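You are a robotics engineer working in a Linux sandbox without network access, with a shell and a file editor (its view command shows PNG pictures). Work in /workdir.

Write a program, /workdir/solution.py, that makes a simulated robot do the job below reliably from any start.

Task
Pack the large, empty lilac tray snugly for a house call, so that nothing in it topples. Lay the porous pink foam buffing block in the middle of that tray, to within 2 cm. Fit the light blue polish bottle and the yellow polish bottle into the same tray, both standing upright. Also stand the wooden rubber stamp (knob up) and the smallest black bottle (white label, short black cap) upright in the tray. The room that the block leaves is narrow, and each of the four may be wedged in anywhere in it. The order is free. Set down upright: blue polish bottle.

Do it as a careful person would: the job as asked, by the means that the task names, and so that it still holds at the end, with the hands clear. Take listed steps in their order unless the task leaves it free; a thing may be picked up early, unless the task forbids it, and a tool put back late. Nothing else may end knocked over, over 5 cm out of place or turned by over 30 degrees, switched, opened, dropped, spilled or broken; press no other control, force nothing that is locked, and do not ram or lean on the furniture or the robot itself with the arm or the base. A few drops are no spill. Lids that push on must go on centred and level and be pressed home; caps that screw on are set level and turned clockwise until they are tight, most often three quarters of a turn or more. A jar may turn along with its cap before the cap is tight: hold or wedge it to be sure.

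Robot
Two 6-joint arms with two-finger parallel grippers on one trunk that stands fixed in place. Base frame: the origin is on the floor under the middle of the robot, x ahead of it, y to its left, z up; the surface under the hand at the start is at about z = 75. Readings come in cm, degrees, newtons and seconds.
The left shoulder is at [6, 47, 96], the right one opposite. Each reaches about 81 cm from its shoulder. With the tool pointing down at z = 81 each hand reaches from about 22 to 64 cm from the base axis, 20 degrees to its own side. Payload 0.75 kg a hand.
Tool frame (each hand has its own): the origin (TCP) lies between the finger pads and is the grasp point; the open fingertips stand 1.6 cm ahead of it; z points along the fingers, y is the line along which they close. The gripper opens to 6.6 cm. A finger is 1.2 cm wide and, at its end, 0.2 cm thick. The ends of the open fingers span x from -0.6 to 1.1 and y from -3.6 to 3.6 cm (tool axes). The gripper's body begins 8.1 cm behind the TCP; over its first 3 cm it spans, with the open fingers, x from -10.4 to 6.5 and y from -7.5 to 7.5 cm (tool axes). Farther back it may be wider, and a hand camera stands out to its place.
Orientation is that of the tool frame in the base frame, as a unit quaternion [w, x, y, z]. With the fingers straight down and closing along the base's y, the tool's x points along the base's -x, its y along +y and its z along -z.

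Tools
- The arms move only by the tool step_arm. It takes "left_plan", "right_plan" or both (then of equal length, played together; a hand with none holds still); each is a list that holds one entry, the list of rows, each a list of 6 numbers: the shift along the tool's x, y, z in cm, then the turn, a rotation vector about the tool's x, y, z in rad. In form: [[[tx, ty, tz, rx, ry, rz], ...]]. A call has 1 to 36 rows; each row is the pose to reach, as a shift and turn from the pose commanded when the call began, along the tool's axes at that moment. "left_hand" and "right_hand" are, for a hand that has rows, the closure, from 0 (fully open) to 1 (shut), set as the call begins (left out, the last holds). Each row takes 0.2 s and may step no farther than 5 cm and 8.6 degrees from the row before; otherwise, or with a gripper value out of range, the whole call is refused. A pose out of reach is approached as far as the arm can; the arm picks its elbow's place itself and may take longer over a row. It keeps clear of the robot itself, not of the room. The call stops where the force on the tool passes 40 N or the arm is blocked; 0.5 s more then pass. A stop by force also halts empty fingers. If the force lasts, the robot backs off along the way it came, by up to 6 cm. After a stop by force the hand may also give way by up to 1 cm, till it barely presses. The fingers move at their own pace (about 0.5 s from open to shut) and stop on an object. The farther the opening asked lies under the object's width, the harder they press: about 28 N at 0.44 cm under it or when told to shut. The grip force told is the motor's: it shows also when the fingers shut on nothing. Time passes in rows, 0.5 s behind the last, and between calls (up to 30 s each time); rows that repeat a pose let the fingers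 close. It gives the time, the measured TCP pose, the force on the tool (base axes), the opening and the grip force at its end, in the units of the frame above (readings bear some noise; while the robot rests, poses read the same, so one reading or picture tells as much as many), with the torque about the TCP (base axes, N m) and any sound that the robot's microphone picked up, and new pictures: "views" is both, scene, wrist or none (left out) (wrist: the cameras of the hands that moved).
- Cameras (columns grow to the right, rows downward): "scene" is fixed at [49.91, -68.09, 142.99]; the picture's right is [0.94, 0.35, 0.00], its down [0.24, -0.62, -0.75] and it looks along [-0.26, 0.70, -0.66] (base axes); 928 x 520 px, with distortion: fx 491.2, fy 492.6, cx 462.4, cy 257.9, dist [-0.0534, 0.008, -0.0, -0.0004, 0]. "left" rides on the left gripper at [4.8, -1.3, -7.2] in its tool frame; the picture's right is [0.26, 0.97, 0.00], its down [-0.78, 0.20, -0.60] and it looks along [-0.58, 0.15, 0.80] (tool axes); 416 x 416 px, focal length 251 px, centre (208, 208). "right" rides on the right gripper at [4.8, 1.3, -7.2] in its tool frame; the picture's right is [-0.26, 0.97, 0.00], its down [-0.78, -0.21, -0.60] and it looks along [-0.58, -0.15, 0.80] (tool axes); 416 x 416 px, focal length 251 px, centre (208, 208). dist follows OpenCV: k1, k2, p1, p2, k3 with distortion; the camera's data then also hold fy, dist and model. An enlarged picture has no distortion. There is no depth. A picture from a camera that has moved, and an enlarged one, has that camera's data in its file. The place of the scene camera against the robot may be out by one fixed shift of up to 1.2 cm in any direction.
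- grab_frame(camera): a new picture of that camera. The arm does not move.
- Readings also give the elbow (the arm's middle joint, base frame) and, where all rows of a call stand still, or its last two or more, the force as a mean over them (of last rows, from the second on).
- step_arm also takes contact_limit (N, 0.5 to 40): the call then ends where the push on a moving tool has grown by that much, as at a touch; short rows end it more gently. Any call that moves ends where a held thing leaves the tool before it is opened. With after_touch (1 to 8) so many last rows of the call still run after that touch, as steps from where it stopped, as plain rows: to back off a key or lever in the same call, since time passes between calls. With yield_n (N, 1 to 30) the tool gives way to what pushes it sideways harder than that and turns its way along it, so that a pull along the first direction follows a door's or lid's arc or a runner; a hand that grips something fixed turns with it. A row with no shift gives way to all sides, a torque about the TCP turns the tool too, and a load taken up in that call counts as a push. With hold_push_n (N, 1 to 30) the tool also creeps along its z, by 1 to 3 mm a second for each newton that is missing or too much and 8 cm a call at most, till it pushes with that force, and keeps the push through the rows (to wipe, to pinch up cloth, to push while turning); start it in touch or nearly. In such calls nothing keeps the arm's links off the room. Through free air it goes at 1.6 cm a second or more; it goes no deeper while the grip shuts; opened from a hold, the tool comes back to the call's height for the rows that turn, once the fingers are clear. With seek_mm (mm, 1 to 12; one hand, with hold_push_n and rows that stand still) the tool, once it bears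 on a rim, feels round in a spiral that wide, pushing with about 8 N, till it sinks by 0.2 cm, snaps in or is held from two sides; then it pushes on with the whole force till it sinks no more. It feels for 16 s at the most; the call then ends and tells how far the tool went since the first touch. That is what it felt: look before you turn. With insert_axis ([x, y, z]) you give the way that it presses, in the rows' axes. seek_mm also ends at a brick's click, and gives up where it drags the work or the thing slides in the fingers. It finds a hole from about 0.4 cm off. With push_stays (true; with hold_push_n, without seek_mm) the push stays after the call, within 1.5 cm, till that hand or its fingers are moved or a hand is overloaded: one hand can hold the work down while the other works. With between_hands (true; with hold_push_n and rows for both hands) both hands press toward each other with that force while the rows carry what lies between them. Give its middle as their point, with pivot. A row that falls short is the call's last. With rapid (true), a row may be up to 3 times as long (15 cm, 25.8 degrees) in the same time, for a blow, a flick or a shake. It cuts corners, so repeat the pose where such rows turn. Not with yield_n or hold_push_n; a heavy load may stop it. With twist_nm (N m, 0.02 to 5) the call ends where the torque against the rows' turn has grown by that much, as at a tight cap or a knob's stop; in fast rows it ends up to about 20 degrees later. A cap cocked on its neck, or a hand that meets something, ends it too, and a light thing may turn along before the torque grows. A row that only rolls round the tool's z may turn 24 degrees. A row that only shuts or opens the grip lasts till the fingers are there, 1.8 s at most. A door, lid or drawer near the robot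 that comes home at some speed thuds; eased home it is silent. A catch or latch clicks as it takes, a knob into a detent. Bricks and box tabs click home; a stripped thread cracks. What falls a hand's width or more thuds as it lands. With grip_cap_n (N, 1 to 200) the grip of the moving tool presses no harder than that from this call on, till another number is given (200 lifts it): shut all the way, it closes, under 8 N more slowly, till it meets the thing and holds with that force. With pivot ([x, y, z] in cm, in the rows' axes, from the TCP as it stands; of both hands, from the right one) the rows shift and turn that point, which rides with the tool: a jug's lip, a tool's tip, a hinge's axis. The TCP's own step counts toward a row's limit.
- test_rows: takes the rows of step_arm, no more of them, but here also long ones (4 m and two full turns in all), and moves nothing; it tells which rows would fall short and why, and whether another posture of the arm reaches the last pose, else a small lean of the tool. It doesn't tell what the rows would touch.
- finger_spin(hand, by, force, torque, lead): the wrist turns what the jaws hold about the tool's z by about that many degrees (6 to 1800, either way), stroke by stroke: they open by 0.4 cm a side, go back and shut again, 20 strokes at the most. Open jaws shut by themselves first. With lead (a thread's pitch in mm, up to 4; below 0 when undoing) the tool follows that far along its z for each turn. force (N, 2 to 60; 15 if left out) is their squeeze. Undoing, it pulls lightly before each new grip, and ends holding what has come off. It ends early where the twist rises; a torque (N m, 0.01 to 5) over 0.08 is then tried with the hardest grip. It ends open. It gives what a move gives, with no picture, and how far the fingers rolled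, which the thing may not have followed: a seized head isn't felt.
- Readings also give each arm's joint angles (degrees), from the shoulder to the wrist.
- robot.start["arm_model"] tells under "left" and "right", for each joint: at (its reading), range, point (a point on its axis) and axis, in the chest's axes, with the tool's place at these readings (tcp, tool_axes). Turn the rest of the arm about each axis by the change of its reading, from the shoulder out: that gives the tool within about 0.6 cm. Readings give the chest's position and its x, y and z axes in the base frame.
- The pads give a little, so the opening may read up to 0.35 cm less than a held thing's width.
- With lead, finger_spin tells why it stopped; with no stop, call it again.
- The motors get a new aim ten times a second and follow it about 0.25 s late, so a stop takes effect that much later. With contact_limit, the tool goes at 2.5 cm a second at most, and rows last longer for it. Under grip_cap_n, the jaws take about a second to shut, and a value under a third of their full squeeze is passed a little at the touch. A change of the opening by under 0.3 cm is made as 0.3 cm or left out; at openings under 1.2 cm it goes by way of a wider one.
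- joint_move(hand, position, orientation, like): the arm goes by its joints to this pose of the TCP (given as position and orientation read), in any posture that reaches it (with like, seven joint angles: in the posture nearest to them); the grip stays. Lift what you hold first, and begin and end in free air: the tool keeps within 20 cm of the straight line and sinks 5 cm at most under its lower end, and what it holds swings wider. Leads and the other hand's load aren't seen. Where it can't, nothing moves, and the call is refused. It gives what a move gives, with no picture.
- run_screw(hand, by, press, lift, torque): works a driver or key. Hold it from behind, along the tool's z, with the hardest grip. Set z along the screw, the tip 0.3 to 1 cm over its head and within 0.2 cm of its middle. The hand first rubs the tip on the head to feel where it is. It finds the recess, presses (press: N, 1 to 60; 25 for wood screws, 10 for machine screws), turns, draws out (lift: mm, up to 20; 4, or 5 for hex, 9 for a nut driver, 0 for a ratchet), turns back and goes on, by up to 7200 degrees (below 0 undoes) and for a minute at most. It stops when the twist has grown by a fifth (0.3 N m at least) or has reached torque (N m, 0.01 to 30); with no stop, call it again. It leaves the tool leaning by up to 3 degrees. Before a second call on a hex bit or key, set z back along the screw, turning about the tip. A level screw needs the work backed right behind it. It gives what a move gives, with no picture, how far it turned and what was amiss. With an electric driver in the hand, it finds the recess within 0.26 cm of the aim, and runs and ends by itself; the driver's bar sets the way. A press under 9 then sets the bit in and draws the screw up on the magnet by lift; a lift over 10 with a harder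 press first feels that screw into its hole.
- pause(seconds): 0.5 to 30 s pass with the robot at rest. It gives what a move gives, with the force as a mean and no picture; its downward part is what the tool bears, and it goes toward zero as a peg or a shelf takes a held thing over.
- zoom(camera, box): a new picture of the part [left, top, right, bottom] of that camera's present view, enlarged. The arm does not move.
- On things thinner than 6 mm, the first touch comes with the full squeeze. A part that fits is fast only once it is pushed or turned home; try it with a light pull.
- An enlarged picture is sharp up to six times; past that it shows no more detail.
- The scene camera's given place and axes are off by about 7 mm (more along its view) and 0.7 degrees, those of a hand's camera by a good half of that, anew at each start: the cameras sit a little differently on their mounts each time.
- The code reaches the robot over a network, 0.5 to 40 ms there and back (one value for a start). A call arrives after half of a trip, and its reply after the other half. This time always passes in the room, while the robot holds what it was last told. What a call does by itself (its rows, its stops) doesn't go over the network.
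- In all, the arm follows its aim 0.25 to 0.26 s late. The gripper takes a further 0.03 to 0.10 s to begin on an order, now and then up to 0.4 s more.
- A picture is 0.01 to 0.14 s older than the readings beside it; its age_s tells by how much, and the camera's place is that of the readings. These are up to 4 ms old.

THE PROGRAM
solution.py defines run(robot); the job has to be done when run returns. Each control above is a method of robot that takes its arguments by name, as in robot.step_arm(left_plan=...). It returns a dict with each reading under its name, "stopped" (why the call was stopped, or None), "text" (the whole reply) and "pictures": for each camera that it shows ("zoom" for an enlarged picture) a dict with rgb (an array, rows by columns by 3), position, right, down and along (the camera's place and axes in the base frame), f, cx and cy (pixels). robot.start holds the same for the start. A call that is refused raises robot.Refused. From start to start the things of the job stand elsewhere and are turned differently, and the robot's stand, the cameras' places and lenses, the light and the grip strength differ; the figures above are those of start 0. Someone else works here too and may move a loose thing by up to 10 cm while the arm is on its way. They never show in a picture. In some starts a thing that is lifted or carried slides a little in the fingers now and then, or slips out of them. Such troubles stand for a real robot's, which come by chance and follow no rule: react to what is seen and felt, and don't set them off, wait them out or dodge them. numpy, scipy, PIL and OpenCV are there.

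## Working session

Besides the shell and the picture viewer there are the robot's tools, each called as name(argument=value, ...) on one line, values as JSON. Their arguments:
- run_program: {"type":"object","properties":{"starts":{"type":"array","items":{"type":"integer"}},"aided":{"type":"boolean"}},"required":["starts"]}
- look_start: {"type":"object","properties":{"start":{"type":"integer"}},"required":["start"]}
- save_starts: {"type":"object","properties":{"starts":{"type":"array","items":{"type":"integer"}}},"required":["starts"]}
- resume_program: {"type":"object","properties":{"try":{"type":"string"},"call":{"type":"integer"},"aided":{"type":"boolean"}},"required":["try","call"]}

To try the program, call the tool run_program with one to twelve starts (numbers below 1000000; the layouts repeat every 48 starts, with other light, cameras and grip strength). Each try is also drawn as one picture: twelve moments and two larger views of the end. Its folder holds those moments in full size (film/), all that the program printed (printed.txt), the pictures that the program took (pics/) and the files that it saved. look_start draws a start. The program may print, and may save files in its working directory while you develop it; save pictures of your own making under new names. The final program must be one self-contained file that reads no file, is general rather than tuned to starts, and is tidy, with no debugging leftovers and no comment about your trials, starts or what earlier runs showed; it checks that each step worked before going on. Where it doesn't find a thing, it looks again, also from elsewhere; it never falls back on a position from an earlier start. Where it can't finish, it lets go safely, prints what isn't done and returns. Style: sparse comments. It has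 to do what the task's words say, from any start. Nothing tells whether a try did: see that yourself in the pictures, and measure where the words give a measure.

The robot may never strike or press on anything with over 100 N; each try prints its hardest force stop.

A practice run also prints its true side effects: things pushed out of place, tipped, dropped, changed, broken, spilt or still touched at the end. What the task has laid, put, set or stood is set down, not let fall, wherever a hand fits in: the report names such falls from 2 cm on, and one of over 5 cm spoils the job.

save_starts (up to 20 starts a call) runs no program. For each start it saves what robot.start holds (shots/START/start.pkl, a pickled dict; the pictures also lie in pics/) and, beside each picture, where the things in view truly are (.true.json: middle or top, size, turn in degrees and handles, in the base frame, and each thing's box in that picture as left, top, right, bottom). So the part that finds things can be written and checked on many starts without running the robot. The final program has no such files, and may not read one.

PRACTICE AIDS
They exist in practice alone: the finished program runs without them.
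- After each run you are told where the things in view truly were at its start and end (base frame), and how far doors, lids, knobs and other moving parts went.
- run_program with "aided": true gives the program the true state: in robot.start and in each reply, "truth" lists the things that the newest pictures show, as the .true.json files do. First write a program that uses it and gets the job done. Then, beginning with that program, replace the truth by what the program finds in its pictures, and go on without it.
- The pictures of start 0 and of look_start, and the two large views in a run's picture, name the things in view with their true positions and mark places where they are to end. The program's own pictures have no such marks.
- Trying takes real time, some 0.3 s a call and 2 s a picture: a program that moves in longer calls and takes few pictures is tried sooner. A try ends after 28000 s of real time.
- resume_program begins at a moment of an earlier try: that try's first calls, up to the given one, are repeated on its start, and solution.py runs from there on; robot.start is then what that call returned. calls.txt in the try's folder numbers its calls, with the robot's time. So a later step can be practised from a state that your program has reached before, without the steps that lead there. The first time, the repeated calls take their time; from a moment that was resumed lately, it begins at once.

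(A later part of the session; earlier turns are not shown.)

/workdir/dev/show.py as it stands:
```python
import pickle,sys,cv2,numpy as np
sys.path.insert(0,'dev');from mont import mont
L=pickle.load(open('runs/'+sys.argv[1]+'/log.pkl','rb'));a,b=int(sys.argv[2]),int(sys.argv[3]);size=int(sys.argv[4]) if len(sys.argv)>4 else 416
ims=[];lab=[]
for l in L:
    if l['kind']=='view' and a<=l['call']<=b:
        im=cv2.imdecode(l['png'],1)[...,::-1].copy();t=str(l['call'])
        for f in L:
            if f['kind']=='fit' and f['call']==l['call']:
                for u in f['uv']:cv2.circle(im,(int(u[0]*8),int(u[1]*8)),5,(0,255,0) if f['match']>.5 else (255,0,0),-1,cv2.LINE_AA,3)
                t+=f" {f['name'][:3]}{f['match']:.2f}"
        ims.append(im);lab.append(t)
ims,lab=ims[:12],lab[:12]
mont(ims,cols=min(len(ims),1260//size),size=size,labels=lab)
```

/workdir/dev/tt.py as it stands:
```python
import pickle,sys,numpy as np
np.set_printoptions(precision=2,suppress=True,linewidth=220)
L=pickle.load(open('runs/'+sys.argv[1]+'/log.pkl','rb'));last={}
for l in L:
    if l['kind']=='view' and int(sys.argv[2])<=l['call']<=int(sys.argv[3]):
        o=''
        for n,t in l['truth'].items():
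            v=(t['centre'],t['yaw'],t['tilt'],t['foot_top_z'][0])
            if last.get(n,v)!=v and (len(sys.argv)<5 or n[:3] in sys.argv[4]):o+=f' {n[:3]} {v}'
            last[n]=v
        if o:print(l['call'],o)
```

run_program(starts=[6,7,8,9,10,11,12,13], aided=true)

```text
start 6: the program ran to its end; ended at 253 s after 186 calls; force stops 0; side effects: none; picture: runs/013_start6/film.png
truly, at the start (base frame, cm): buffing block middle [39.0, -22.8, 76.2], turned 0.0 degrees; swab tray top [35.5, 0.7, 75.4], turned -141.0 degrees; primer bottle middle [37.0, 27.0, 77.4], turned -90.0 degrees; rubber stamp middle [34.8, -38.9, 78.3], turned 124.0 degrees; sky polish bottle middle [45.0, 18.0, 77.4], turned -90.0 degrees; lemon polish bottle middle [45.0, -18.0, 77.4], turned -90.0 degrees; sky brush cap middle [45.0, 18.0, 78.9], turned -90.0 degrees; primer brush cap middle [37.0, 27.0, 78.7], turned -90.0 degrees; swab tray middle [35.5, 0.7, 75.9], turned -141.0 degrees; lemon brush cap middle [45.0, -18.0, 78.9], turned -90.0 degrees; quilted arm rest middle [65.8, 3.4, 77.2]; practice nail middle [55.5, -21.5, 78.6], turned 0.0 degrees; practice nail middle [56.1, -26.7, 78.6], turned 0.0 degrees; gold nail stand middle [55.5, -21.5, 76.8], turned 0.0 degrees
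truly, at the end (base frame, cm): buffing block middle [36.3, -0.1, 76.6], turned 27.0 degrees; swab tray top [35.5, 0.6, 75.4], turned -141.0 degrees; primer bottle middle [34.6, -4.2, 77.8], turned -113.0 degrees; rubber stamp middle [31.1, 0.4, 78.7], turned 130.0 degrees; sky polish bottle middle [33.8, 2.3, 77.8], turned -112.0 degrees; lemon polish bottle middle [36.9, 4.2, 77.8], turned -98.0 degrees; practice nail middle [56.1, -37.1, 78.6], turned 0.0 degrees; practice nail middle [55.5, -31.9, 78.6], turned 0.0 degrees; black nail stand middle [56.1, -37.1, 76.8], turned 0.0 degrees; practice nail middle [56.1, -26.7, 78.6], turned 0.0 degrees; pink nail stand middle [55.5, -31.9, 76.8], turned 0.0 degrees; emery board middle [53.8, -54.5, 75.2], turned -88.0 degrees; practice nail middle [55.5, -21.5, 78.6], turned 0.0 degrees; silver nail stand middle [56.1, -26.7, 76.8], turned 0.0 degrees; primer brush cap middle [34.6, -4.2, 79.1], turned -113.0 degrees; lemon brush cap middle [36.9, 4.2, 79.3], turned -98.0 degrees
truly, parts that move: ninety second button slides from 0 (shut) to 2 (open) mm: -0 at the start, -0 to -0 on the way, -0 at the end
All five things are in the tray.
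[186] END real 374s

start 7: the program ran to its end; ended at 273 s after 184 calls; force stops 0; side effects: none; picture: runs/013_start7/film.png
truly, at the start (base frame, cm): buffing block middle [31.4, -14.1, 76.2], turned 0.0 degrees; swab tray top [32.0, 2.7, 75.4], turned -114.0 degrees; primer bottle middle [32.0, 22.0, 77.4], turned -90.0 degrees; rubber stamp middle [25.0, -21.9, 78.3], turned -5.0 degrees; sky polish bottle middle [40.0, 13.0, 77.4], turned -90.0 degrees; lemon polish bottle middle [40.0, -23.0, 77.4], turned -90.0 degrees; sky brush cap middle [40.0, 13.0, 78.9], turned -90.0 degrees; primer brush cap middle [32.0, 22.0, 78.7], turned -90.0 degrees; swab tray middle [32.0, 2.7, 75.9], turned -114.0 degrees; lemon brush cap middle [40.0, -23.0, 78.9], turned -90.0 degrees; ninety second button middle [52.0, 34.0, 85.0], slid to -0.0 (shut 0.0, open 0.2); sixty second button middle [52.0, 38.0, 85.0], slid to -0.0 (shut 0.0, open 0.2); quilted arm rest middle [60.8, -1.6, 77.2]; thirty second button middle [52.0, 42.0, 85.0], slid to -0.0 (shut 0.0, open 0.2); practice nail middle [50.5, -26.5, 78.6], turned 0.0 degrees; gel curing lamp middle [57.5, 38.0, 80.0], turned -90.0 degrees
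truly, at the end (base frame, cm): buffing block middle [33.2, 2.5, 76.6], turned 78.0 degrees; swab tray top [32.1, 2.7, 75.4], turned -114.0 degrees; primer bottle middle [36.6, 4.9, 77.8], turned -86.0 degrees; rubber stamp middle [31.1, 7.0, 78.7], turned -117.0 degrees; sky polish bottle middle [30.0, 3.8, 77.8], turned -117.0 degrees; lemon polish bottle middle [29.3, 0.8, 77.8], turned -60.0 degrees; sixty second button middle [52.0, 38.0, 85.0], slid to -0.0 (shut 0.0, open 0.2); thirty second button middle [52.0, 42.0, 85.0], slid to -0.0 (shut 0.0, open 0.2); ninety second button middle [52.0, 34.0, 85.0], slid to -0.0 (shut 0.0, open 0.2); practice nail middle [50.5, -36.9, 78.6], turned 0.0 degrees; practice nail middle [51.1, -42.1, 78.6], turned 0.0 degrees; practice nail middle [51.1, -31.7, 78.6], turned 0.0 degrees; pink nail stand middle [50.5, -36.9, 76.8], turned 0.0 degrees; practice nail middle [50.5, -26.5, 78.6], turned 0.0 degrees; black nail stand middle [51.1, -42.1, 76.8], turned 0.0 degrees; silver nail stand middle [51.1, -31.7, 76.8], turned 0.0 degrees
truly, parts that move: ninety second button slides from 0 (shut) to 2 (open) mm: -0 at the start, -0 to -0 on the way, -0 at the end; sixty second button slides from 0 (shut) to 2 (open) mm: -0 at the start, -0 to -0 on the way, -0 at the end; thirty second button slides from 0 (shut) to 2 (open) mm: -0 at the start, -0 to -0 on the way, -0 at the end
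All five things are in the tray.
[184] END real 407s

start 8: the program ran to its end; ended at 299 s after 205 calls; force stops 0; side effects: none; picture: runs/013_start8/film.png
truly, at the start (base frame, cm): buffing block middle [35.7, -27.3, 76.2], turned 0.0 degrees; swab tray top [26.1, -8.2, 75.4], turned 43.0 degrees; primer bottle middle [32.0, 22.0, 77.4], turned -90.0 degrees; rubber stamp middle [26.5, -32.9, 78.3], turned -49.0 degrees; sky polish bottle middle [40.0, 13.0, 77.4], turned -90.0 degrees; lemon polish bottle middle [40.0, -23.0, 77.4], turned -90.0 degrees; lemon brush cap middle [40.0, -23.0, 78.9], turned -90.0 degrees; sky brush cap middle [40.0, 13.0, 78.9], turned -90.0 degrees; primer brush cap middle [32.0, 22.0, 78.7], turned -90.0 degrees; practice nail middle [50.5, -26.5, 78.6], turned 0.0 degrees; practice nail middle [51.1, -31.7, 78.6], turned 0.0 degrees; practice nail middle [50.5, -36.9, 78.6], turned 0.0 degrees; gold nail stand middle [50.5, -26.5, 76.8], turned 0.0 degrees; silver nail stand middle [51.1, -31.7, 76.8], turned 0.0 degrees; practice nail middle [51.1, -42.1, 78.6], turned 0.0 degrees; pink nail stand middle [50.5, -36.9, 76.8], turned 0.0 degrees
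truly, at the end (base frame, cm): buffing block middle [26.9, -8.6, 76.6], turned 31.0 degrees; swab tray top [26.1, -8.1, 75.4], turned 44.0 degrees; primer bottle middle [25.4, -12.6, 77.8], turned -126.0 degrees; rubber stamp middle [21.7, -8.7, 78.7], turned -47.0 degrees; sky polish bottle middle [24.2, -6.7, 77.8], turned -163.0 degrees; lemon polish bottle middle [27.2, -4.5, 77.8], turned -72.0 degrees; practice nail middle [50.5, -36.9, 78.6], turned 0.0 degrees; practice nail middle [51.1, -42.1, 78.6], turned 0.0 degrees; practice nail middle [51.1, -31.7, 78.6], turned 0.0 degrees; primer brush cap middle [25.4, -12.6, 79.1], turned -126.0 degrees; pink nail stand middle [50.5, -36.9, 76.8], turned 0.0 degrees; practice nail middle [50.5, -26.5, 78.6], turned 0.0 degrees; black nail stand middle [51.1, -42.1, 76.8], turned 0.0 degrees; silver nail stand middle [51.1, -31.7, 76.8], turned 0.0 degrees; gold nail stand middle [50.5, -26.5, 76.8], turned 0.0 degrees; emery board middle [48.8, -59.5, 75.2], turned -88.0 degrees
truly, parts that move: sixty second button slides from 0 (shut) to 2 (open) mm: -0 at the start, -0 to -0 on the way, -0 at the end; ninety second button slides from 0 (shut) to 2 (open) mm: -0 at the start, -0 to -0 on the way, -0 at the end; thirty second button slides from 0 (shut) to 2 (open) mm: -0 at the start, -0 to -0 on the way, -0 at the end
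All five things are in the tray.
[205] END real 440s

start 9: the program ran to its end; ended at 335 s after 236 calls; force stops 0; side effects: none; picture: runs/013_start9/film.png
truly, at the start (base frame, cm): buffing block middle [32.1, -22.9, 76.2], turned 0.0 degrees; swab tray top [31.2, 7.3, 75.4], turned -82.0 degrees; primer bottle middle [32.0, 27.0, 77.4], turned -90.0 degrees; rubber stamp middle [41.4, -36.1, 78.3], turned 132.0 degrees; sky polish bottle middle [40.0, 18.0, 77.4], turned -90.0 degrees; lemon polish bottle middle [40.0, -18.0, 77.4], turned -90.0 degrees; lemon brush cap middle [40.0, -18.0, 78.9], turned -90.0 degrees; sky brush cap middle [40.0, 18.0, 78.9], turned -90.0 degrees; primer brush cap middle [32.0, 27.0, 78.7], turned -90.0 degrees; practice nail middle [50.5, -21.5, 78.6], turned 0.0 degrees; swab tray middle [31.2, 7.3, 75.9], turned -82.0 degrees; gold nail stand middle [50.5, -21.5, 76.8], turned 0.0 degrees; practice nail middle [51.1, -26.7, 78.6], turned 0.0 degrees; silver nail stand middle [51.1, -26.7, 76.8], turned 0.0 degrees; practice nail middle [50.5, -31.9, 78.6], turned 0.0 degrees; pink nail stand middle [50.5, -31.9, 76.8], turned 0.0 degrees
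truly, at the end (base frame, cm): buffing block middle [32.0, 7.4, 76.6], turned 110.0 degrees; swab tray top [31.2, 7.3, 75.4], turned -82.0 degrees; primer bottle middle [33.4, 11.2, 77.8], turned -117.0 degrees; rubber stamp middle [28.1, 10.4, 78.7], turned -172.0 degrees; sky polish bottle middle [29.0, 7.0, 77.8], turned -101.0 degrees; lemon polish bottle middle [29.9, 3.9, 77.8], turned -54.0 degrees; practice nail middle [51.1, -37.1, 78.6], turned 0.0 degrees; practice nail middle [50.5, -31.9, 78.6], turned 0.0 degrees; primer brush cap middle [33.4, 11.2, 79.1], turned -117.0 degrees; black nail stand middle [51.1, -37.1, 76.8], turned 0.0 degrees; practice nail middle [51.1, -26.7, 78.6], turned 0.0 degrees; pink nail stand middle [50.5, -31.9, 76.8], turned 0.0 degrees; gel curing lamp middle [57.5, 43.0, 80.0], turned -90.0 degrees; emery board middle [48.8, -54.5, 75.2], turned -88.0 degrees; practice nail middle [50.5, -21.5, 78.6], turned 0.0 degrees; silver nail stand middle [51.1, -26.7, 76.8], turned 0.0 degrees
truly, parts that move: rhinestone box lid turns from 0 (shut) to 115 (open) degrees: -0 at the start, -0 to -0 on the way, -0 at the end
Trying again: the left arm was stopped: stopped in row 8 (left hand): the held thing left the tool; the commanded pose is now the measured one
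All five things are in the tray.
[236] END real 481s

start 10: the program ran to its end; ended at 302 s after 215 calls; force stops 0; side effects: none; picture: runs/013_start10/film.png
truly, at the start (base frame, cm): buffing block middle [35.3, -7.3, 76.2], turned 0.0 degrees; swab tray top [36.7, 9.6, 75.4], turned 175.0 degrees; primer bottle middle [27.0, 32.0, 77.4], turned -90.0 degrees; rubber stamp middle [22.1, -29.6, 78.3], turned -97.0 degrees; sky polish bottle middle [35.0, 23.0, 77.4], turned -90.0 degrees; lemon polish bottle middle [35.0, -13.0, 77.4], turned -90.0 degrees; lemon brush cap middle [35.0, -13.0, 78.9], turned -90.0 degrees; sky brush cap middle [35.0, 23.0, 78.9], turned -90.0 degrees; practice nail middle [45.5, -16.5, 78.6], turned 0.0 degrees; primer brush cap middle [27.0, 32.0, 78.7], turned -90.0 degrees; practice nail middle [46.1, -21.7, 78.6], turned 0.0 degrees; gold nail stand middle [45.5, -16.5, 76.8], turned 0.0 degrees; swab tray middle [36.7, 9.6, 75.9], turned 175.0 degrees; practice nail middle [45.5, -26.9, 78.6], turned 0.0 degrees; silver nail stand middle [46.1, -21.7, 76.8], turned 0.0 degrees; pink nail stand middle [45.5, -26.9, 76.8], turned 0.0 degrees
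truly, at the end (base frame, cm): buffing block middle [35.3, -7.3, 76.2], turned 0.0 degrees; swab tray top [36.7, 9.5, 75.4], turned 175.0 degrees; primer bottle middle [32.9, 7.0, 77.8], turned -99.0 degrees; rubber stamp middle [33.5, 12.5, 78.7], turned -95.0 degrees; sky polish bottle middle [36.9, 11.9, 77.8], turned -103.0 degrees; lemon polish bottle middle [40.3, 10.9, 77.8], turned -26.0 degrees; ninety second button middle [47.0, 44.0, 85.0], slid to -0.0 (shut 0.0, open 0.2); sixty second button middle [47.0, 48.0, 85.0], slid to -0.0 (shut 0.0, open 0.2); thirty second button middle [47.0, 52.0, 85.0], slid to -0.0 (shut 0.0, open 0.2); practice nail middle [46.1, -32.1, 78.6], turned 0.0 degrees; practice nail middle [45.5, -26.9, 78.6], turned 0.0 degrees; emery board middle [43.8, -49.5, 75.2], turned -88.0 degrees; black nail stand middle [46.1, -32.1, 76.8], turned 0.0 degrees; gel curing lamp middle [52.5, 48.0, 80.0], turned -90.0 degrees; pink nail stand middle [45.5, -26.9, 76.8], turned 0.0 degrees; sky brush cap middle [36.9, 11.9, 79.3], turned -103.0 degrees
truly, parts that move: ninety second button slides from 0 (shut) to 2 (open) mm: -0 at the start, -0 to -0 on the way, -0 at the end; sixty second button slides from 0 (shut) to 2 (open) mm: -0 at the start, -0 to -0 on the way, -0 at the end; thirty second button slides from 0 (shut) to 2 (open) mm: -0 at the start, -0 to -0 on the way, -0 at the end; rhinestone box lid turns from 0 (shut) to 115 (open) degrees: -0 at the start, -0 to -0 on the way, -0 at the end
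Trying again: the right arm cannot reach [41. -8. 88.]
Trying again: the right arm cannot reach [41. -8. 88.]
Trying again: the right arm cannot reach [41. -8. 88.]
Trying again: the right arm cannot reach [41. -8. 88.]
Trying again: the right arm cannot reach [41. -8. 88.]
Trying again: the right arm cannot reach [41. -8. 88.]
Trying again: the right arm cannot reach [41. -8. 88.]
Trying again: the right arm cannot reach [41. -8. 88.]
Not packed: buffing block.
[215] END real 453s

start 11: the program ran to its end; ended at 289 s after 185 calls; force stops 0; side effects: none; picture: runs/013_start11/film.png
truly, at the start (base frame, cm): buffing block middle [26.2, -12.4, 76.2], turned 0.0 degrees; swab tray top [27.4, -0.4, 75.4], turned 106.0 degrees; primer bottle middle [32.0, 22.0, 77.4], turned -90.0 degrees; rubber stamp middle [33.8, -28.5, 78.3], turned 176.0 degrees; sky polish bottle middle [40.0, 13.0, 77.4], turned -90.0 degrees; lemon polish bottle middle [40.0, -23.0, 77.4], turned -90.0 degrees; sky brush cap middle [40.0, 13.0, 78.9], turned -90.0 degrees; primer brush cap middle [32.0, 22.0, 78.7], turned -90.0 degrees; swab tray middle [27.4, -0.4, 75.9], turned 106.0 degrees; lemon brush cap middle [40.0, -23.0, 78.9], turned -90.0 degrees; practice nail middle [50.5, -26.5, 78.6], turned 0.0 degrees; gold nail stand middle [50.5, -26.5, 76.8], turned 0.0 degrees; practice nail middle [51.1, -31.7, 78.6], turned 0.0 degrees; quilted arm rest middle [60.8, -1.6, 77.2]
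truly, at the end (base frame, cm): buffing block middle [26.9, -1.2, 76.6], turned -63.0 degrees; swab tray top [27.5, -0.4, 75.4], turned 106.0 degrees; primer bottle middle [25.8, -4.7, 77.8], turned -162.0 degrees; rubber stamp middle [31.1, -3.4, 78.7], turned -73.0 degrees; sky polish bottle middle [29.8, -0.1, 77.8], turned -105.0 degrees; lemon polish bottle middle [28.5, 3.6, 77.8], turned -20.0 degrees; practice nail middle [50.5, -36.9, 78.6], turned 0.0 degrees; practice nail middle [51.1, -42.1, 78.6], turned 0.0 degrees; practice nail middle [51.1, -31.7, 78.6], turned 0.0 degrees; pink nail stand middle [50.5, -36.9, 76.8], turned 0.0 degrees; practice nail middle [50.5, -26.5, 78.6], turned 0.0 degrees; black nail stand middle [51.1, -42.1, 76.8], turned 0.0 degrees; silver nail stand middle [51.1, -31.7, 76.8], turned 0.0 degrees; gold nail stand middle [50.5, -26.5, 76.8], turned 0.0 degrees; emery board middle [48.8, -59.5, 75.2], turned -88.0 degrees; primer brush cap middle [25.8, -4.7, 79.1], turned -162.0 degrees
truly, parts that move: thirty second button slides from 0 (shut) to 2 (open) mm: -0 at the start, -0 to -0 on the way, -0 at the end; sixty second button slides from 0 (shut) to 2 (open) mm: -0 at the start, -0 to -0 on the way, -0 at the end; ninety second button slides from 0 (shut) to 2 (open) mm: -0 at the start, -0 to -0 on the way, -0 at the end; filter drawer slides from 0 (shut) to 125 (open) mm: 0 at the start, 0 to 0 on the way, 0 at the end
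All five things are in the tray.
[185] END real 431s

start 12: the program ran to its end; ended at 298 s after 189 calls; force stops 0; side effects: none; picture: runs/013_start12/film.png
truly, at the start (base frame, cm): buffing block middle [26.7, -23.1, 76.2], turned 0.0 degrees; swab tray top [32.9, -7.0, 75.4], turned -12.0 degrees; primer bottle middle [27.0, 27.0, 77.4], turned -90.0 degrees; rubber stamp middle [20.5, -34.8, 78.3], turned 20.0 degrees; sky polish bottle middle [35.0, 18.0, 77.4], turned -90.0 degrees; lemon polish bottle middle [35.0, -18.0, 77.4], turned -90.0 degrees; practice nail middle [46.1, -37.1, 78.6], turned 0.0 degrees; practice nail middle [45.5, -31.9, 78.6], turned 0.0 degrees; practice nail middle [46.1, -26.7, 78.6], turned 0.0 degrees; black nail stand middle [46.1, -37.1, 76.8], turned 0.0 degrees; sky brush cap middle [35.0, 18.0, 78.9], turned -90.0 degrees; pink nail stand middle [45.5, -31.9, 76.8], turned 0.0 degrees; rhinestone box lid middle [55.4, -36.5, 77.2], turned to -0.0 degrees (shut 0.0, open 115.0); practice nail middle [45.5, -21.5, 78.6], turned 0.0 degrees; silver nail stand middle [46.1, -26.7, 76.8], turned 0.0 degrees; rhinestone box middle [55.5, -36.5, 76.0], turned -90.0 degrees
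truly, at the end (base frame, cm): buffing block middle [33.4, -6.0, 76.6], turned 0.0 degrees; swab tray top [33.0, -6.9, 75.4], turned -12.0 degrees; primer bottle middle [30.2, -3.5, 77.8], turned -59.0 degrees; rubber stamp middle [29.1, -8.8, 78.7], turned 173.0 degrees; sky polish bottle middle [32.4, -9.3, 77.8], turned -112.0 degrees; lemon polish bottle middle [35.9, -9.2, 77.8], turned -108.0 degrees; ninety second button middle [47.0, 39.0, 85.0], slid to -0.0 (shut 0.0, open 0.2); sixty second button middle [47.0, 43.0, 85.0], slid to -0.0 (shut 0.0, open 0.2); thirty second button middle [47.0, 47.0, 85.0], slid to -0.0 (shut 0.0, open 0.2); practice nail middle [46.1, -37.1, 78.6], turned 0.0 degrees; practice nail middle [45.5, -31.9, 78.6], turned 0.0 degrees; black nail stand middle [46.1, -37.1, 76.8], turned 0.0 degrees; practice nail middle [46.1, -26.7, 78.6], turned 0.0 degrees; pink nail stand middle [45.5, -31.9, 76.8], turned 0.0 degrees; gel curing lamp middle [52.5, 43.0, 80.0], turned -90.0 degrees; practice nail middle [45.5, -21.5, 78.6], turned 0.0 degrees
truly, parts that move: rhinestone box lid turns from 0 (shut) to 115 (open) degrees: -0 at the start, -0 to -0 on the way, -0 at the end; ninety second button slides from 0 (shut) to 2 (open) mm: -0 at the start, -0 to -0 on the way, -0 at the end; sixty second button slides from 0 (shut) to 2 (open) mm: -0 at the start, -0 to -0 on the way, -0 at the end; thirty second button slides from 0 (shut) to 2 (open) mm: -0 at the start, -0 to -0 on the way, -0 at the end
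All five things are in the tray.
[189] END real 440s

start 13: the program ran to its end; ended at 1335 s after 663 calls; force stops 0; side effects: none; picture: runs/013_start13/film.png
truly, at the start (base frame, cm): buffing block middle [24.2, -11.8, 76.2], turned 0.0 degrees; swab tray top [44.0, 6.1, 75.4], turned -85.0 degrees; primer bottle middle [32.0, 32.0, 77.4], turned -90.0 degrees; rubber stamp middle [30.8, -30.2, 78.3], turned -169.0 degrees; sky polish bottle middle [40.0, 23.0, 77.4], turned -90.0 degrees; lemon polish bottle middle [40.0, -13.0, 77.4], turned -90.0 degrees; sky brush cap middle [40.0, 23.0, 78.9], turned -90.0 degrees; primer brush cap middle [32.0, 32.0, 78.7], turned -90.0 degrees; lemon brush cap middle [40.0, -13.0, 78.9], turned -90.0 degrees; practice nail middle [50.5, -16.5, 78.6], turned 0.0 degrees; practice nail middle [51.1, -21.7, 78.6], turned 0.0 degrees; ninety second button middle [52.0, 44.0, 85.0], slid to -0.0 (shut 0.0, open 0.2); gold nail stand middle [50.5, -16.5, 76.8], turned 0.0 degrees; swab tray middle [44.0, 6.1, 75.9], turned -85.0 degrees; practice nail middle [50.5, -26.9, 78.6], turned 0.0 degrees; silver nail stand middle [51.1, -21.7, 76.8], turned 0.0 degrees
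truly, at the end (base frame, cm): buffing block middle [45.0, 6.1, 76.6], turned -73.0 degrees; swab tray top [44.1, 6.0, 75.4], turned -85.0 degrees; primer bottle middle [46.6, 10.0, 77.8], turned -118.0 degrees; rubber stamp middle [41.0, 9.2, 78.7], turned -85.0 degrees; sky polish bottle middle [41.9, 5.9, 77.8], turned -102.0 degrees; lemon polish bottle middle [40.0, -13.0, 77.4], turned -90.0 degrees; ninety second button middle [52.0, 44.0, 85.0], slid to -0.0 (shut 0.0, open 0.2); sixty second button middle [52.0, 48.0, 85.0], slid to -0.0 (shut 0.0, open 0.2); thirty second button middle [52.0, 52.0, 85.0], slid to -0.0 (shut 0.0, open 0.2); practice nail middle [51.1, -32.1, 78.6], turned 0.0 degrees; practice nail middle [50.5, -26.9, 78.6], turned 0.0 degrees; emery board middle [48.8, -49.5, 75.2], turned -88.0 degrees; black nail stand middle [51.1, -32.1, 76.8], turned 0.0 degrees; lemon brush cap middle [40.0, -13.0, 78.9], turned -90.0 degrees; pink nail stand middle [50.5, -26.9, 76.8], turned 0.0 degrees; practice nail middle [51.1, -21.7, 78.6], turned 0.0 degrees
truly, parts that move: ninety second button slides from 0 (shut) to 2 (open) mm: -0 at the start, -0 to -0 on the way, -0 at the end; sixty second button slides from 0 (shut) to 2 (open) mm: -0 at the start, -0 to -0 on the way, -0 at the end; thirty second button slides from 0 (shut) to 2 (open) mm: -0 at the start, -0 to -0 on the way, -0 at the end; rhinestone box lid turns from 0 (shut) to 115 (open) degrees: -0 at the start, -0 to -0 on the way, -0 at the end
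Trying again: the yellow bottle is not to be seen from above
Trying again: the yellow bottle is not to be seen
Trying again: the yellow bottle is not to be seen from above
Trying again: the yellow bottle is not to be seen
Trying again: the stamp is no longer under the hand
Not packed: yellow bottle.
[663] END real 1473s
```

```bash
cat /tmp/det.txt
```

```text
 0 |0.78  1.3  |0.86  0.9  |0.91  1.7  |0.88  0.7  |0.63  0.6  |0.91  2.1  11.2
 1 |0.93  1.0  |0.89  1.1  |0.91  1.1  |0.91  0.9  |0.61  0.8  |0.73  1.2  14.4
 2 |0.98  0.4  |0.96  0.4  |0.89  0.3  |0.92  0.4  |0.68  0.4  |0.79  0.3  15.4
 3 |0.96  0.6  |0.92  0.7  |0.83  0.8  |0.71  0.7  |0.63  0.7  |0.96  1.0  8.1
 4 |0.84  2.1  |0.81  2.3  |0.77  1.5  |0.87  2.5! |0.68  3.4! |0.77  1.3  10.4
 5 |0.96  1.7  |0.92  1.8  |0.88  1.6  |0.83  2.1  |0.46  5.0! |0.80  1.6  19.3
 6 |0.88  0.4  |0.83  0.4  |0.87  0.6  |0.89  0.4  |0.40  0.8  |0.71  0.7  9.7
 7 |0.90  0.5  |0.90  0.6  |0.88  0.5  |0.87  0.6  |0.66  0.7  |0.80  0.5  11.9
 8 |0.93  0.4  |0.85  0.4  |0.87  0.5  |0.87  0.5  |0.48  1.1  |0.73  0.4  14.1
 9 |0.91  0.6  |0.93  0.5  |0.92  0.6  |0.88  0.4  |0.73  0.6  |0.76  0.8  10.1
10 |0.96  0.4  |0.86  0.3  |0.93  0.4  |0.92  0.3  |0.88  0.4  |0.96  0.3  15.4
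11 |0.95  1.8  |0.90  1.8  |0.89  1.6  |0.87  1.8  |0.73  1.9  |0.82  1.7  15.5
12 |0.88  1.4  |0.80  1.8  |0.83  0.8  |0.83  1.8  |0.58  2.3  |0.91  0.5  15.4
13 |0.63  1.8  |0.79  1.4  |0.82  2.1  |0.88  1.5  |0.63  1.2  |0.92  2.0  11.3
14 |0.99  1.1  |0.87  1.0  |0.91  1.2  |0.87  0.9  |0.53  0.9  |0.88  1.3  14.8
15 |0.89  1.2  |0.89  1.2  |0.86  1.2  |0.85  1.2  |0.53  2.2  |0.84  1.2  10.0
16 |0.86  0.7  |0.90  0.8  |0.87  0.8  |0.81  0.9  |0.74  0.9  |0.94  0.9  18.0
17 |0.97  1.2  |0.65  0.9  |0.86  1.4  |0.82  1.0  |0.82  1.0  |0.96  1.3  14.5
18 |0.82  1.9  |0.81  2.1  |0.79  1.5  |0.79  2.4  |0.65  2.9! |0.86  1.2  10.8
19 |0.65  0.6  |0.70  1.1  |0.83  0.5  |0.92  1.0  |0.60  1.1  |0.88  0.8  8.6
20 |0.95  0.6  |0.84  0.6  |0.88  0.7  |0.91  0.6  |0.70  0.6  |0.95  0.7  15.2
21 |0.94  1.4  |0.89  1.4  |0.78  1.4  |0.85  1.4  |0.67  1.5  |0.72  1.4  9.8
22 |0.95  0.4  |0.93  0.5  |0.88  0.4  |0.86  0.5  |0.75  0.6  |0.55  1.4  11.2
23 |0.99  0.7  |0.82  0.6  |0.94  0.6  |0.90  0.6  |0.63  0.5  |0.88  0.7  14.7
24 |0.94  2.6! |0.83  2.6! |0.82  2.8! |0.82  2.8! |0.58  2.7! |0.94  2.4  11.6
25 |0.97  1.6  |0.83  1.7  |0.91  1.6  |0.89  1.6  |0.75  1.6  |0.60  1.3  22.0
26 |0.60  1.0  |0.76  0.9  |0.81  1.2  |0.90  0.6  |0.68  0.7  |0.76  1.5  15.1
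27 |0.92  0.5  |0.93  0.3  |0.93  0.6  |0.92  0.2  |0.48  0.7  |0.81  0.8  10.7
28 |0.87  0.6  |0.89  0.5  |0.77  1.0  |0.84  0.6  |0.76  1.0  |0.87  1.2  12.6
29 |0.82  0.3  |0.84  0.2  |0.94  0.6  |0.94  0.2  |0.50  0.4  |0.69  0.8  15.7
30 |0.94  0.7  |0.88  0.6  |0.88  1.3  |0.87  0.8  |0.61  1.0  |0.90  1.0  54.7
31 |0.95  0.5  |0.92  0.2  |0.83  0.7  |0.81  0.2  |0.80  0.6  |0.89  0.9  33.1
```

```bash
cd /workdir && grep -n "PLAN yellow" runs/013_start13/trace.txt | head -3; n=$(grep -n "PLAN yellow" runs/013_start13/trace.txt | head -1 | cut -d: -f1); sed -n "$n,+34p" runs/013_start13/trace.txt | cut -c1-170; echo; grep -B14 -A22 -m1 TROUBLE runs/013_start9/trace.txt | cut -c1-330
```

```text
144:[110   189s] PLAN yellow bottle right at [ 39.72 -13.29  75.  ] tilt 32 reach/roll [37.32  0.  ] spot None there [51.06 -0.11]
156:[117   209s] PLAN yellow bottle right at [ 39.71 -13.29  75.  ] tilt 32 reach/roll [37.32  0.  ] spot None there [51.06 -0.11]
173:[128   247s] PLAN yellow bottle right at [ 43.28 -12.56  75.  ] tilt 32 reach/roll [40.42  0.08] spot None there [51.06 -0.11]
[110   189s] PLAN yellow bottle right at [ 39.72 -13.29  75.  ] tilt 32 reach/roll [37.32  0.  ] spot None there [51.06 -0.11]
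[111   193s]   move l [ 28.01  39.94 104.  ] miss [-0.21  0.09  0.65] w 6.58
[112   197s]   move r [ 37.16 -15.86  87.51] miss [-0.33  0.37 -0.68] w 6.6
[113   197s]    fit sight yellow bottle m=0.35 n=120 d [0.09 0.2  0.42] rot [-0.2 -0.1 -0. ]
[113   197s]    detect yellow bottle  0.31 [ 40.23 -12.8   74.98]
[113   197s]    detect yellow bottle lying 0.23 [ 42.2  -11.01  76.39]
[114   204s]   move r [ 38.3  -14.71  96.  ] miss [ 0.22 -0.12 -0.14] w 6.6
[115   204s]    detect yellow bottle  0.44 [ 43.04 -13.34  75.06]
[115   204s]    detect yellow bottle lying 0.33 [ 44.61 -11.71  76.52]
[116   209s]   move r [ 28.01 -39.96 104.  ] miss [-0.38 -0.12  0.36] w 6.6
[117   209s]    detect yellow bottle  0.53 [ 39.71 -13.29  75.01]
[117   209s]    detect yellow bottle lying 0.32 [ 40.61 -14.58  76.5 ]
[117   209s] PLAN yellow bottle right at [ 39.71 -13.29  75.  ] tilt 32 reach/roll [37.32  0.  ] spot None there [51.06 -0.11]
[118   215s]   move r [ 37.16 -15.85  87.51] miss [-0.13  0.28 -0.73] w 6.6
[119   215s]    fit sight yellow bottle m=0.36 n=113 d [ 0.82  0.74 -0.41] rot [-0.1 -0.2 -0. ]
[119   215s]    detect yellow bottle  0.18 [ 41.29 -11.18  74.88]
[119   215s]    detect yellow bottle lying 0.22 [ 42.2  -10.96  76.25]
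[120   223s]   move r [ 38.3 -14.7  96. ] miss [ 0.08 -0.15 -0.15] w 6.6
[121   223s]    detect yellow bottle  0.43 [ 43.06 -13.32  75.09]
[121   223s]    detect yellow bottle lying 0.36 [ 42.1  -13.8   76.53]
[122   227s]   move r [ 28.01 -39.96 104.  ] miss [-0.09 -0.02  0.29] w 6.6
[123   227s]    detect yellow bottle  0.32 [ 50.56 -17.51  75.  ]
[123   227s]    detect yellow bottle lying 0.20 [ 48.02 -20.5   76.5 ]
[124   235s]   move r [ 43.25 -18.3   95.18] miss [-0.12  0.12 -0.55] w 6.6
[125   235s]    detect yellow bottle  0.38 [ 42.68 -14.56  75.13]
[125   235s]    detect yellow bottle lying 0.41 [ 43.49 -16.2   76.4 ]
[127   247s]   move r [34.7  -9.75 95.18] miss [-0.02 -0.02 -0.19] w 6.6
[128   247s]    detect yellow bottle  0.51 [ 43.28 -12.56  75.05]
[128   247s]    detect yellow bottle lying 0.50 [ 42.52 -11.95  76.46]
[128   247s] PLAN yellow bottle right at [ 43.28 -12.56  75.  ] tilt 32 reach/roll [40.42  0.08] spot None there [51.06 -0.11]
[129   254s]   move r [ 40.79 -15.19  87.51] miss [-0.23 -0.08  0.34] w 6.6
[130   254s]    fit sight yellow bottle m=0.36 n=91 d [-2.72 -0.54 -0.77] rot [ 0.1  0.1 -0. ]
[130   254s]    detect yellow bottle  0.11 [ 52.1  -15.3   75.08]
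[130   254s]    detect yellow bottle lying 0.13 [ 50.87 -15.49  76.36]
[131   260s]   move r [ 38.77 -16.72  95.18] miss [ 0.23 -0.01 -0.29] w 6.6

[ 52    90s]    fit sight_packed buffing block m=0.82 n=208 d [-0.09 -0.09 -0.  ] rot [-0.   0.  -0.3]
[ 52    90s] DONE skew [array([-0.3, -0.2, -0. ]), array([ 0.1,  0.2, -0. ])] shift [-0.09 -0.49] real 154s
[ 52    90s]    packed buffing block [-0.12 -0.92  0.2 ] slot [-0.1  -1.02  0.21] true [ 0.01  0.81  0.21  0.   75.4 ]
[ 52    90s]    room 0.31
[ 52    90s] PLAN blue bottle left at [39.84 17.86 75.  ] tilt 0 reach/roll [45.11 -0.07] spot None there [46.54  0.15]
[ 53    97s]   move r [ 28.02 -39.95 103.98] miss [-0.21 -0.16  0.31] w 6.57
[ 54   101s]   move l [39.98 17.72 87.5 ] miss [-0.54 -0.45 -0.86] w 6.59
[ 55   101s]    fit sight blue bottle m=0.92 n=89 d [0.2  0.   0.17] rot [-0.5  0.1 -0. ]
[ 57   104s]   move l [40.2  17.82 87.5 ] miss [-0.08  0.11 -0.01] w 3.91
[ 58   106s]   move l [40.2  17.82 84.8 ] miss [-0.11  0.07  0.  ] w 3.91
[ 59   106s]    fit sight blue bottle m=0.88 n=100 d [-0.03  0.1  -0.11] rot [ 0.  -0.2 -0. ]
[ 60   108s]   move l [40.13 17.92 80.9 ] miss [ 0.06 -0.08 -0.02] w 3.91
[ 61   108s]    fit sight blue bottle m=0.90 n=140 d [ 0.05  0.   -0.04] rot [ 0. -0. -0.]
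[ 63   110s]    fit sight_load blue bottle m=0.80 n=121 d [-0.02 -0.01 -0.07] rot [-0.2  0.2 -0. ]
[ 64   113s] TROUBLE the left arm was stopped: stopped in row 8 (left hand): the held thing left the tool; the commanded pose is now the measured one {'buf': ([32.0, 7.4, 76.6], 0), 'bla': ([32.0, 27.0, 77.4], 0), 'sta': ([41.4, -36.1, 78.3], 0), 'blu': ([40.0, 18.0, 77.4], 0), 'yel': ([40.0, -18.0, 77.4], 0), 'tra': ([31.2, 7.3
[ 65   115s]   move l [40.34 17.81 95.81] miss [0.09 0.01 0.01] w 0.0
[ 68   120s]   move l [29.66  8.6  90.5 ] miss [0.06 0.04 0.02] w 6.59
[ 69   120s]    fit sight tray m=0.99 n=153 d [ 0.39  0.39 -0.06] rot [ 0.2 -0.1 -3.9]
[ 69   120s]    fit sight_packed buffing block m=0.69 n=219 d [-0.1   0.08  0.  ] rot [-0.   0.   0.4]
[ 69   120s]    room 0.26
[ 69   120s] PLAN blue bottle left at [40.19 17.95 75.  ] tilt 0 reach/roll [45.32 -0.07] spot None there [46.29  0.07]
[ 70   123s]   move l [40.33 17.81 87.5 ] miss [-0.13 -0.12  0.06] w 6.59
[ 71   123s]    fit sight blue bottle m=0.87 n=86 d [-0.23  0.06  0.24] rot [-0.1  0.2 -0. ]
[ 73   126s]   move l [40.14 17.89 87.5 ] miss [0.11 0.12 0.02] w 4.03
[ 74   127s]   move l [40.14 17.89 84.8 ] miss [-0.09 -0.03 -0.13] w 4.03
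[ 75   127s]    fit sight blue bottle m=0.90 n=100 d [-0.03 -0.03 -0.15] rot [-0.2 -0.2 -0. ]
[ 76   129s]   move l [40.09 17.89 80.9 ] miss [-0.01 -0.   -0.02] w 4.03
[ 77   129s]    fit sight blue bottle m=0.88 n=140 d [ 0.06 -0.02 -0.04] rot [ 0.1  0.1 -0. ]
[ 79   132s]    fit sight_load blue bottle m=0.79 n=118 d [-0.01 -0.   -0.07] rot [-0.3  0.4 -0. ]
[ 80   134s]   move l [40.01 18.01 84.5 ] miss [ 0.17 -0.    0.04] w 1.81
[ 81   134s]    fit sight_load blue bottle m=0.83 n=118 d [ 0.01 -0.02  0.01] rot [0.2 0.3 0. ]
[ 81   134s] PLAN blue bottle left at [40.16 18.   84.53] tilt 1 reach/roll None spot None there [45.92  0.06]
[ 82   137s]   move l [28.65  7.34 84.9 ] miss [ 0.16  0.24 -0.11] w 1.81
[ 83   137s]    fit sight_load blue bottle m=0.82 n=117 d [-0.03  0.    0.01] rot [-0.  -0.4 -0. ]
[ 83   137s]    fit sight tray m=0.99 n=128 d [ 0.19 -0.01 -0.03] rot [ 0.  -0.1  0. ]
[ 83   137s]    fit sight_packed buffing block m=0.64 n=121 d [ 0.03 -0.1   0.  ] rot [-0.   0.   0.1]
[ 83   137s]    room 0.26
```

```bash
cd /workdir && python dev/show.py 013_start13 113 128 416
```

```text
(no output)
```

View /tmp/a.png

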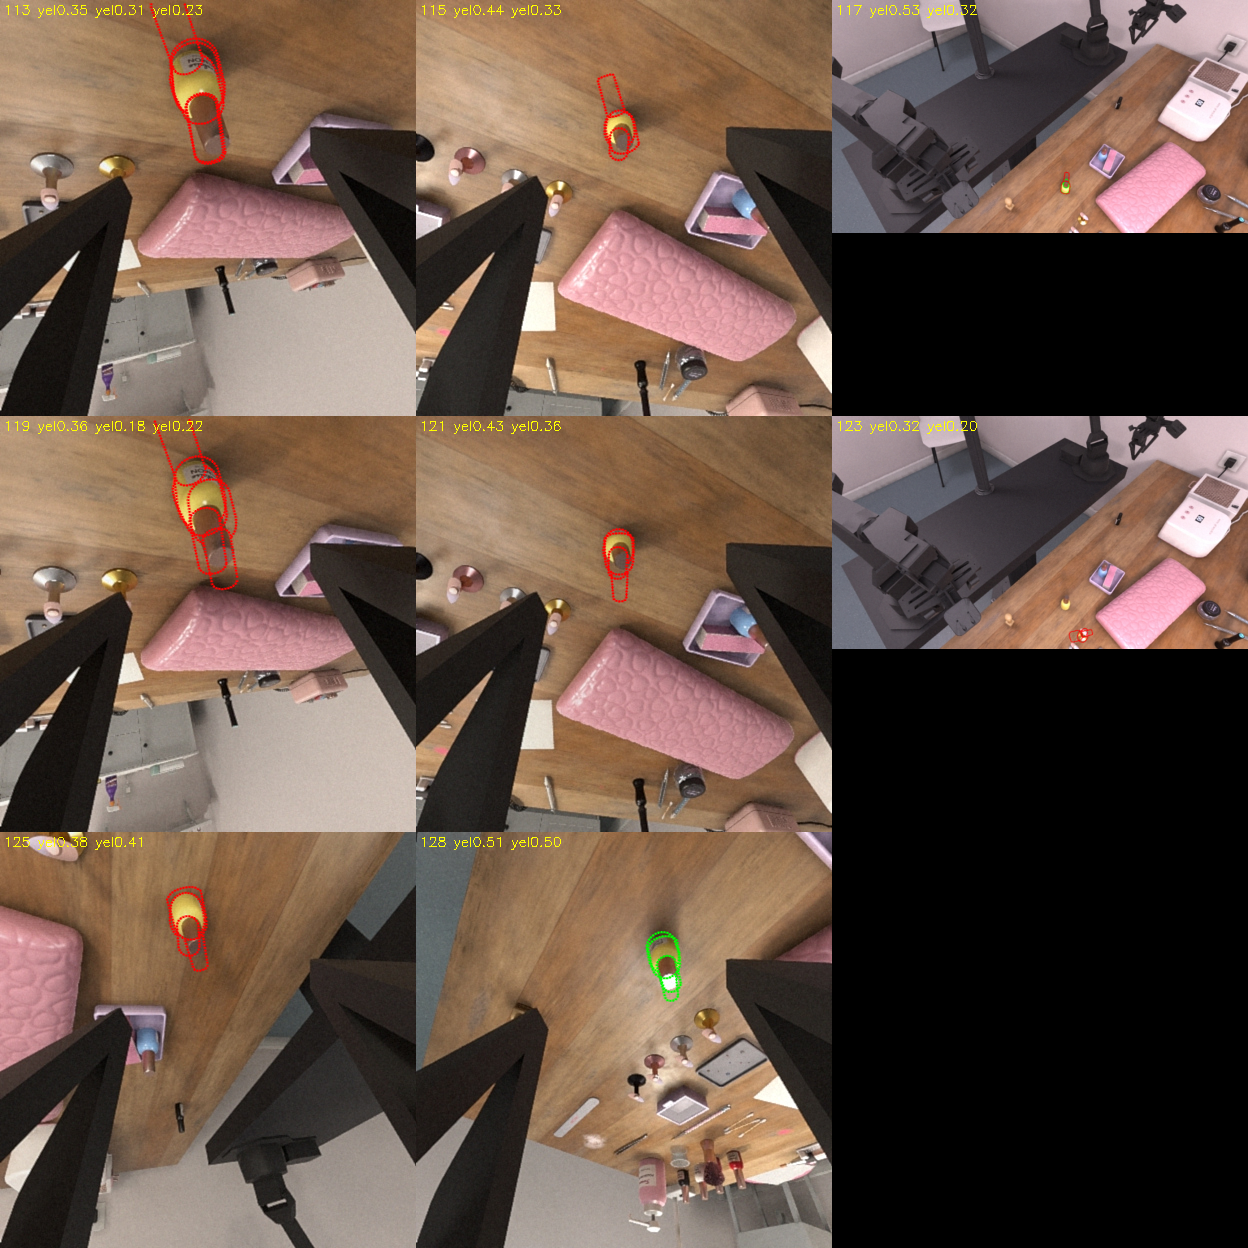

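```bash
cd /workdir && sed -n 1,60p runs/013_start13/trace.txt | cut -c1-170; grep DONE runs/013_start13/trace.txt
```

```text
[  0     0s]    detect tray  0.63 [45.27  7.42 75.06]
[  0     0s]    detect buffing block  0.79 [ 25.25 -10.9   75.05]
[  0     0s]    detect blue bottle  0.82 [41.2  24.73 75.03]
[  0     0s]    detect yellow bottle  0.88 [ 41.15 -11.96  75.01]
[  0     0s]    detect stamp  0.63 [ 31.8  -29.63  75.  ]
[  0     0s]    detect black bottle  0.92 [33.07 33.68 74.99]
[  2    14s]    fit calibrate fingers m=0.98 n=162 d [ 0.55 -0.42 -0.35] rot [-0.1 -0.1 -0.1]
[  4    17s]    fit calibrate fingers m=0.98 n=151 d [-0.02  0.    0.06] rot [-0.  -0.1  0. ]
[  7    20s]    fit calibrate fingers m=0.98 n=171 d [ 0.61  0.36 -0.86] rot [-0.1  0.1 -0.2]
[  9    23s]    fit calibrate fingers m=0.97 n=169 d [ 0.02  0.   -0.05] rot [-0.  0. -0.]
[ 11    28s]   move r [ 28.01 -39.96 104.  ] miss [-0.19 -0.02  0.1 ] w 6.6
[ 12    30s]   move l [41.72 10.99 89.79] miss [-0.01 -0.07 -0.48] w 6.6
[ 13    30s]    fit sight tray m=0.97 n=151 d [-1.28 -1.66  0.29] rot [-1.3 -0.6  1.1]
[ 13    30s]    room 0.34
[ 13    30s] PLAN buffing block right at [ 23.82 -12.23  75.  ] tilt 0 reach/roll [39.    2.06] spot [28.  -0.5 75. ] there [51.55 -1.13]
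[ 14    37s]   move l [ 28.01  39.94 104.  ] miss [-0.33  0.01  0.35] w 6.6
[ 16    46s]   move r [ 23.62 -12.24  87.5 ] miss [-0.22  0.2  -0.44] w 6.6
[ 17    46s]    fit sight buffing block m=0.98 n=198 d [1.67 0.36 0.58] rot [-0.4 -1.4  5.9]
[ 19    50s]   move r [ 25.01 -11.83  87.5 ] miss [-0.22  0.1   0.21] w 4.71
[ 20    52s]   move r [ 25.01 -11.83  80.1 ] miss [-0.1  -0.1  -0.05] w 4.71
[ 21    52s]    fit sight buffing block m=0.65 n=273 d [-0.16  0.16 -0.27] rot [-0.1  3.6  0.8]
[ 22    55s]   move r [ 25.18 -11.67  77.4 ] miss [ 0.09  0.07 -0.08] w 4.71
[ 23    55s]    fit sight buffing block m=0.63 n=333 d [-0.91 -0.11 -0.41] rot [-1.9  3.5 -0.5]
[ 24    57s]   move r [ 24.44 -11.68  77.4 ] miss [ 0.05 -0.   -0.  ] w 4.71
[ 25    57s]    fit sight buffing block m=0.72 n=450 d [-0.52 -0.07 -0.35] rot [-0.2  0.2 -0.1]
[ 26    59s]   move r [ 23.93 -11.74  77.4 ] miss [0.12 0.02 0.01] w 4.71
[ 27    59s]    fit sight buffing block m=0.72 n=345 d [ 0.01  0.05 -0.54] rot [ 0.3 -0.3  0. ]
[ 29    63s]    fit sight_load buffing block m=0.47 n=316 d [-0.07 -0.07 -0.02] rot [ 0.1 -1.7  0.4]
[ 29    63s]    fit sight_load buffing block m=0.60 n=285 d [ 0.22  0.03 -0.28] rot [ 0.5 -0.8  0.5]
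[ 30    67s]   move r [ 24.08 -11.86  84.5 ] miss [-0.07  0.12  0.1 ] w 2.08
[ 31    67s]    fit sight_load buffing block m=0.76 n=355 d [ 0.26 -0.11 -0.59] rot [-0.2  7.4 -0.2]
[ 31    67s] PLAN buffing block right at [ 24.25 -11.6   85.18] tilt 7 reach/roll None spot [28.  -0.5 75. ] there [50.48 -1.17]
[ 33    78s]   move r [28.  -0.5 84.5] miss [-0.03 -0.1  -0.3 ] w 2.08
[ 34    80s]   move r [28.  -0.5 79. ] miss [-0.03 -0.08 -0.07] w 2.08
[ 35    80s]    fit sight_load buffing block m=0.72 n=271 d [0.14 0.14 0.33] rot [-0.4 -0.4 -0.3]
[ 36    82s]   move r [28.  -0.5 76.2] miss [-0.05  0.14  0.22] w 2.08
[ 37    82s]    fit sight_load buffing block m=0.73 n=272 d [-0.02  0.02 -0.  ] rot [-0.4 -0.2  0.1]
[ 38    84s]   move r [28.   -0.5  74.55] miss [0.08 0.34 0.66] w 2.11
[ 39    84s]    fit sight_load buffing block m=0.48 n=289 d [-0.24 -0.1  -0.15] rot [ 0.1 -3.9  1.4]
[ 39    84s]    fit sight_load buffing block m=0.63 n=293 d [-0.37 -0.08 -0.37] rot [ 0.5 -7.6  0.8]
[ 41    89s]   move r [28.49 -0.29 87.5 ] miss [-0.05  0.   -0.24] w 3.41
[ 42    90s]   move r [27.24 -0.4  87.5 ] miss [ 0.06 -0.08 -0.12] w 3.41
[ 44    92s]    fit sight buffing block m=0.63 n=254 d [1.34 0.47 2.  ] rot [ 0.3 -0.8 -0.6]
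[ 44    92s] DONE skew [array([1.3, 0.6, 0. ]), array([ 1.9, -4.9, -0. ])] shift [-0.15 -0.89] real 152s
[ 44    92s]    room 0.34
[ 44    92s] PLAN buffing block left at [29.19 -0.08 75.  ] tilt 12 reach/roll [50.81  1.17] spot None there [53.01 -0.52]
[ 45    97s]   move r [ 28.01 -39.96 104.  ] miss [-0.36 -0.08  0.31] w 6.6
[ 46   101s]   move l [27.08 -0.05 87.5 ] miss [ 0.24  0.24 -1.01] w 6.6
[ 47   101s]    fit sight buffing block m=0.98 n=132 d [-2.27 -0.37  0.54] rot [ 0.1  0.4 -7.4]
[ 47   101s] PLAN buffing block left at [26.99 -0.48 75.  ] tilt 12 reach/roll [54.1  -2.19] spot None there [53.01 -0.52]
[ 49   113s]   move l [29.08 -0.77 87.5 ] miss [-0.08 -0.18 -0.02] w 6.6
[ 50   113s]    fit sight buffing block m=0.76 n=174 d [ 0.64 -0.17 -0.43] rot [-0.3 -0.8  0.5]
[ 52   117s]   move l [27.27 -0.55 87.5 ] miss [ 0.09  0.2  -0.26] w 4.71
[ 53   119s]   move l [27.27 -0.55 80.1 ] miss [0.04 0.1  0.14] w 4.71
[ 54   119s]    fit sight buffing block m=0.91 n=196 d [ 0.19 -0.    0.01] rot [-0.3 -0.8  0.4]
[ 55   121s]   move l [27.38 -0.52 77.44] miss [ 0.   -0.01  0.01] w 4.71
[ 56   121s]    fit sight buffing block m=0.83 n=362 d [-0.02 -0.   -0.14] rot [ 0.4  1.3 -0.4]
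[ 58   126s]    fit sight_load buffing block m=0.82 n=325 d [ 0.    0.03 -0.13] rot [ 0.  -1.2 -0.2]
[ 59   128s]   move l [27.53 -0.51 84.5 ] miss [-0.09 -0.07 -0.13] w 2.03
[ 60   128s]    fit sight_load buffing block m=0.86 n=328 d [-0.    0.    0.01] rot [ 0.  -0.  -0.1]
[ 44    92s] DONE skew [array([1.3, 0.6, 0. ]), array([ 1.9, -4.9, -0. ])] shift [-0.15 -0.89] real 152s
[ 79   152s] DONE skew [array([1.2, 0.7, 0. ]), array([ 1.9, -4.9, -0. ])] shift [-0.19 -0.89] real 221s
[110   189s] DONE skew [array([ 0.8,  1.1, -0. ]), array([ 1.9, -4.9, -0. ])] shift [-0.19 -0.89] real 271s
[589  1239s] DONE skew [array([ 1.1,  1.1, -0. ]), array([ 2.3, -2.6, -0.1])] shift [-0.13  0.76] real 1340s
[621  1286s] DONE skew [array([ 1.3,  1.1, -0. ]), array([ 2.3, -2.6, -0.1])] shift [-0.2   0.76] real 1403s
[660  1330s] DONE skew [array([ 1.1,  1.2, -0. ]), array([ 2.3, -2.6, -0.1])] shift [-0.23  0.76] real 1468s
```

```bash
cd /workdir && python dev/show.py 013_start13 17 44 416; python dev/tt.py 013_start13 10 46 buf
```

```text
29  buf ([24.2, -11.9, 76.3], -1.0, 0, 75.0)
31  buf ([23.9, -11.8, 85.9], 0.0, 1, 84.6)
35  buf ([27.6, -0.7, 79.2], 173.0, 11, 77.1)
37  buf ([27.6, -0.6, 77.1], 173.0, 11, 75.0)
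39  buf ([27.7, -0.4, 76.2], 174.0, 0, 75.0)
44  buf ([27.7, -0.4, 76.2], 173.0, 0, 75.0)
```

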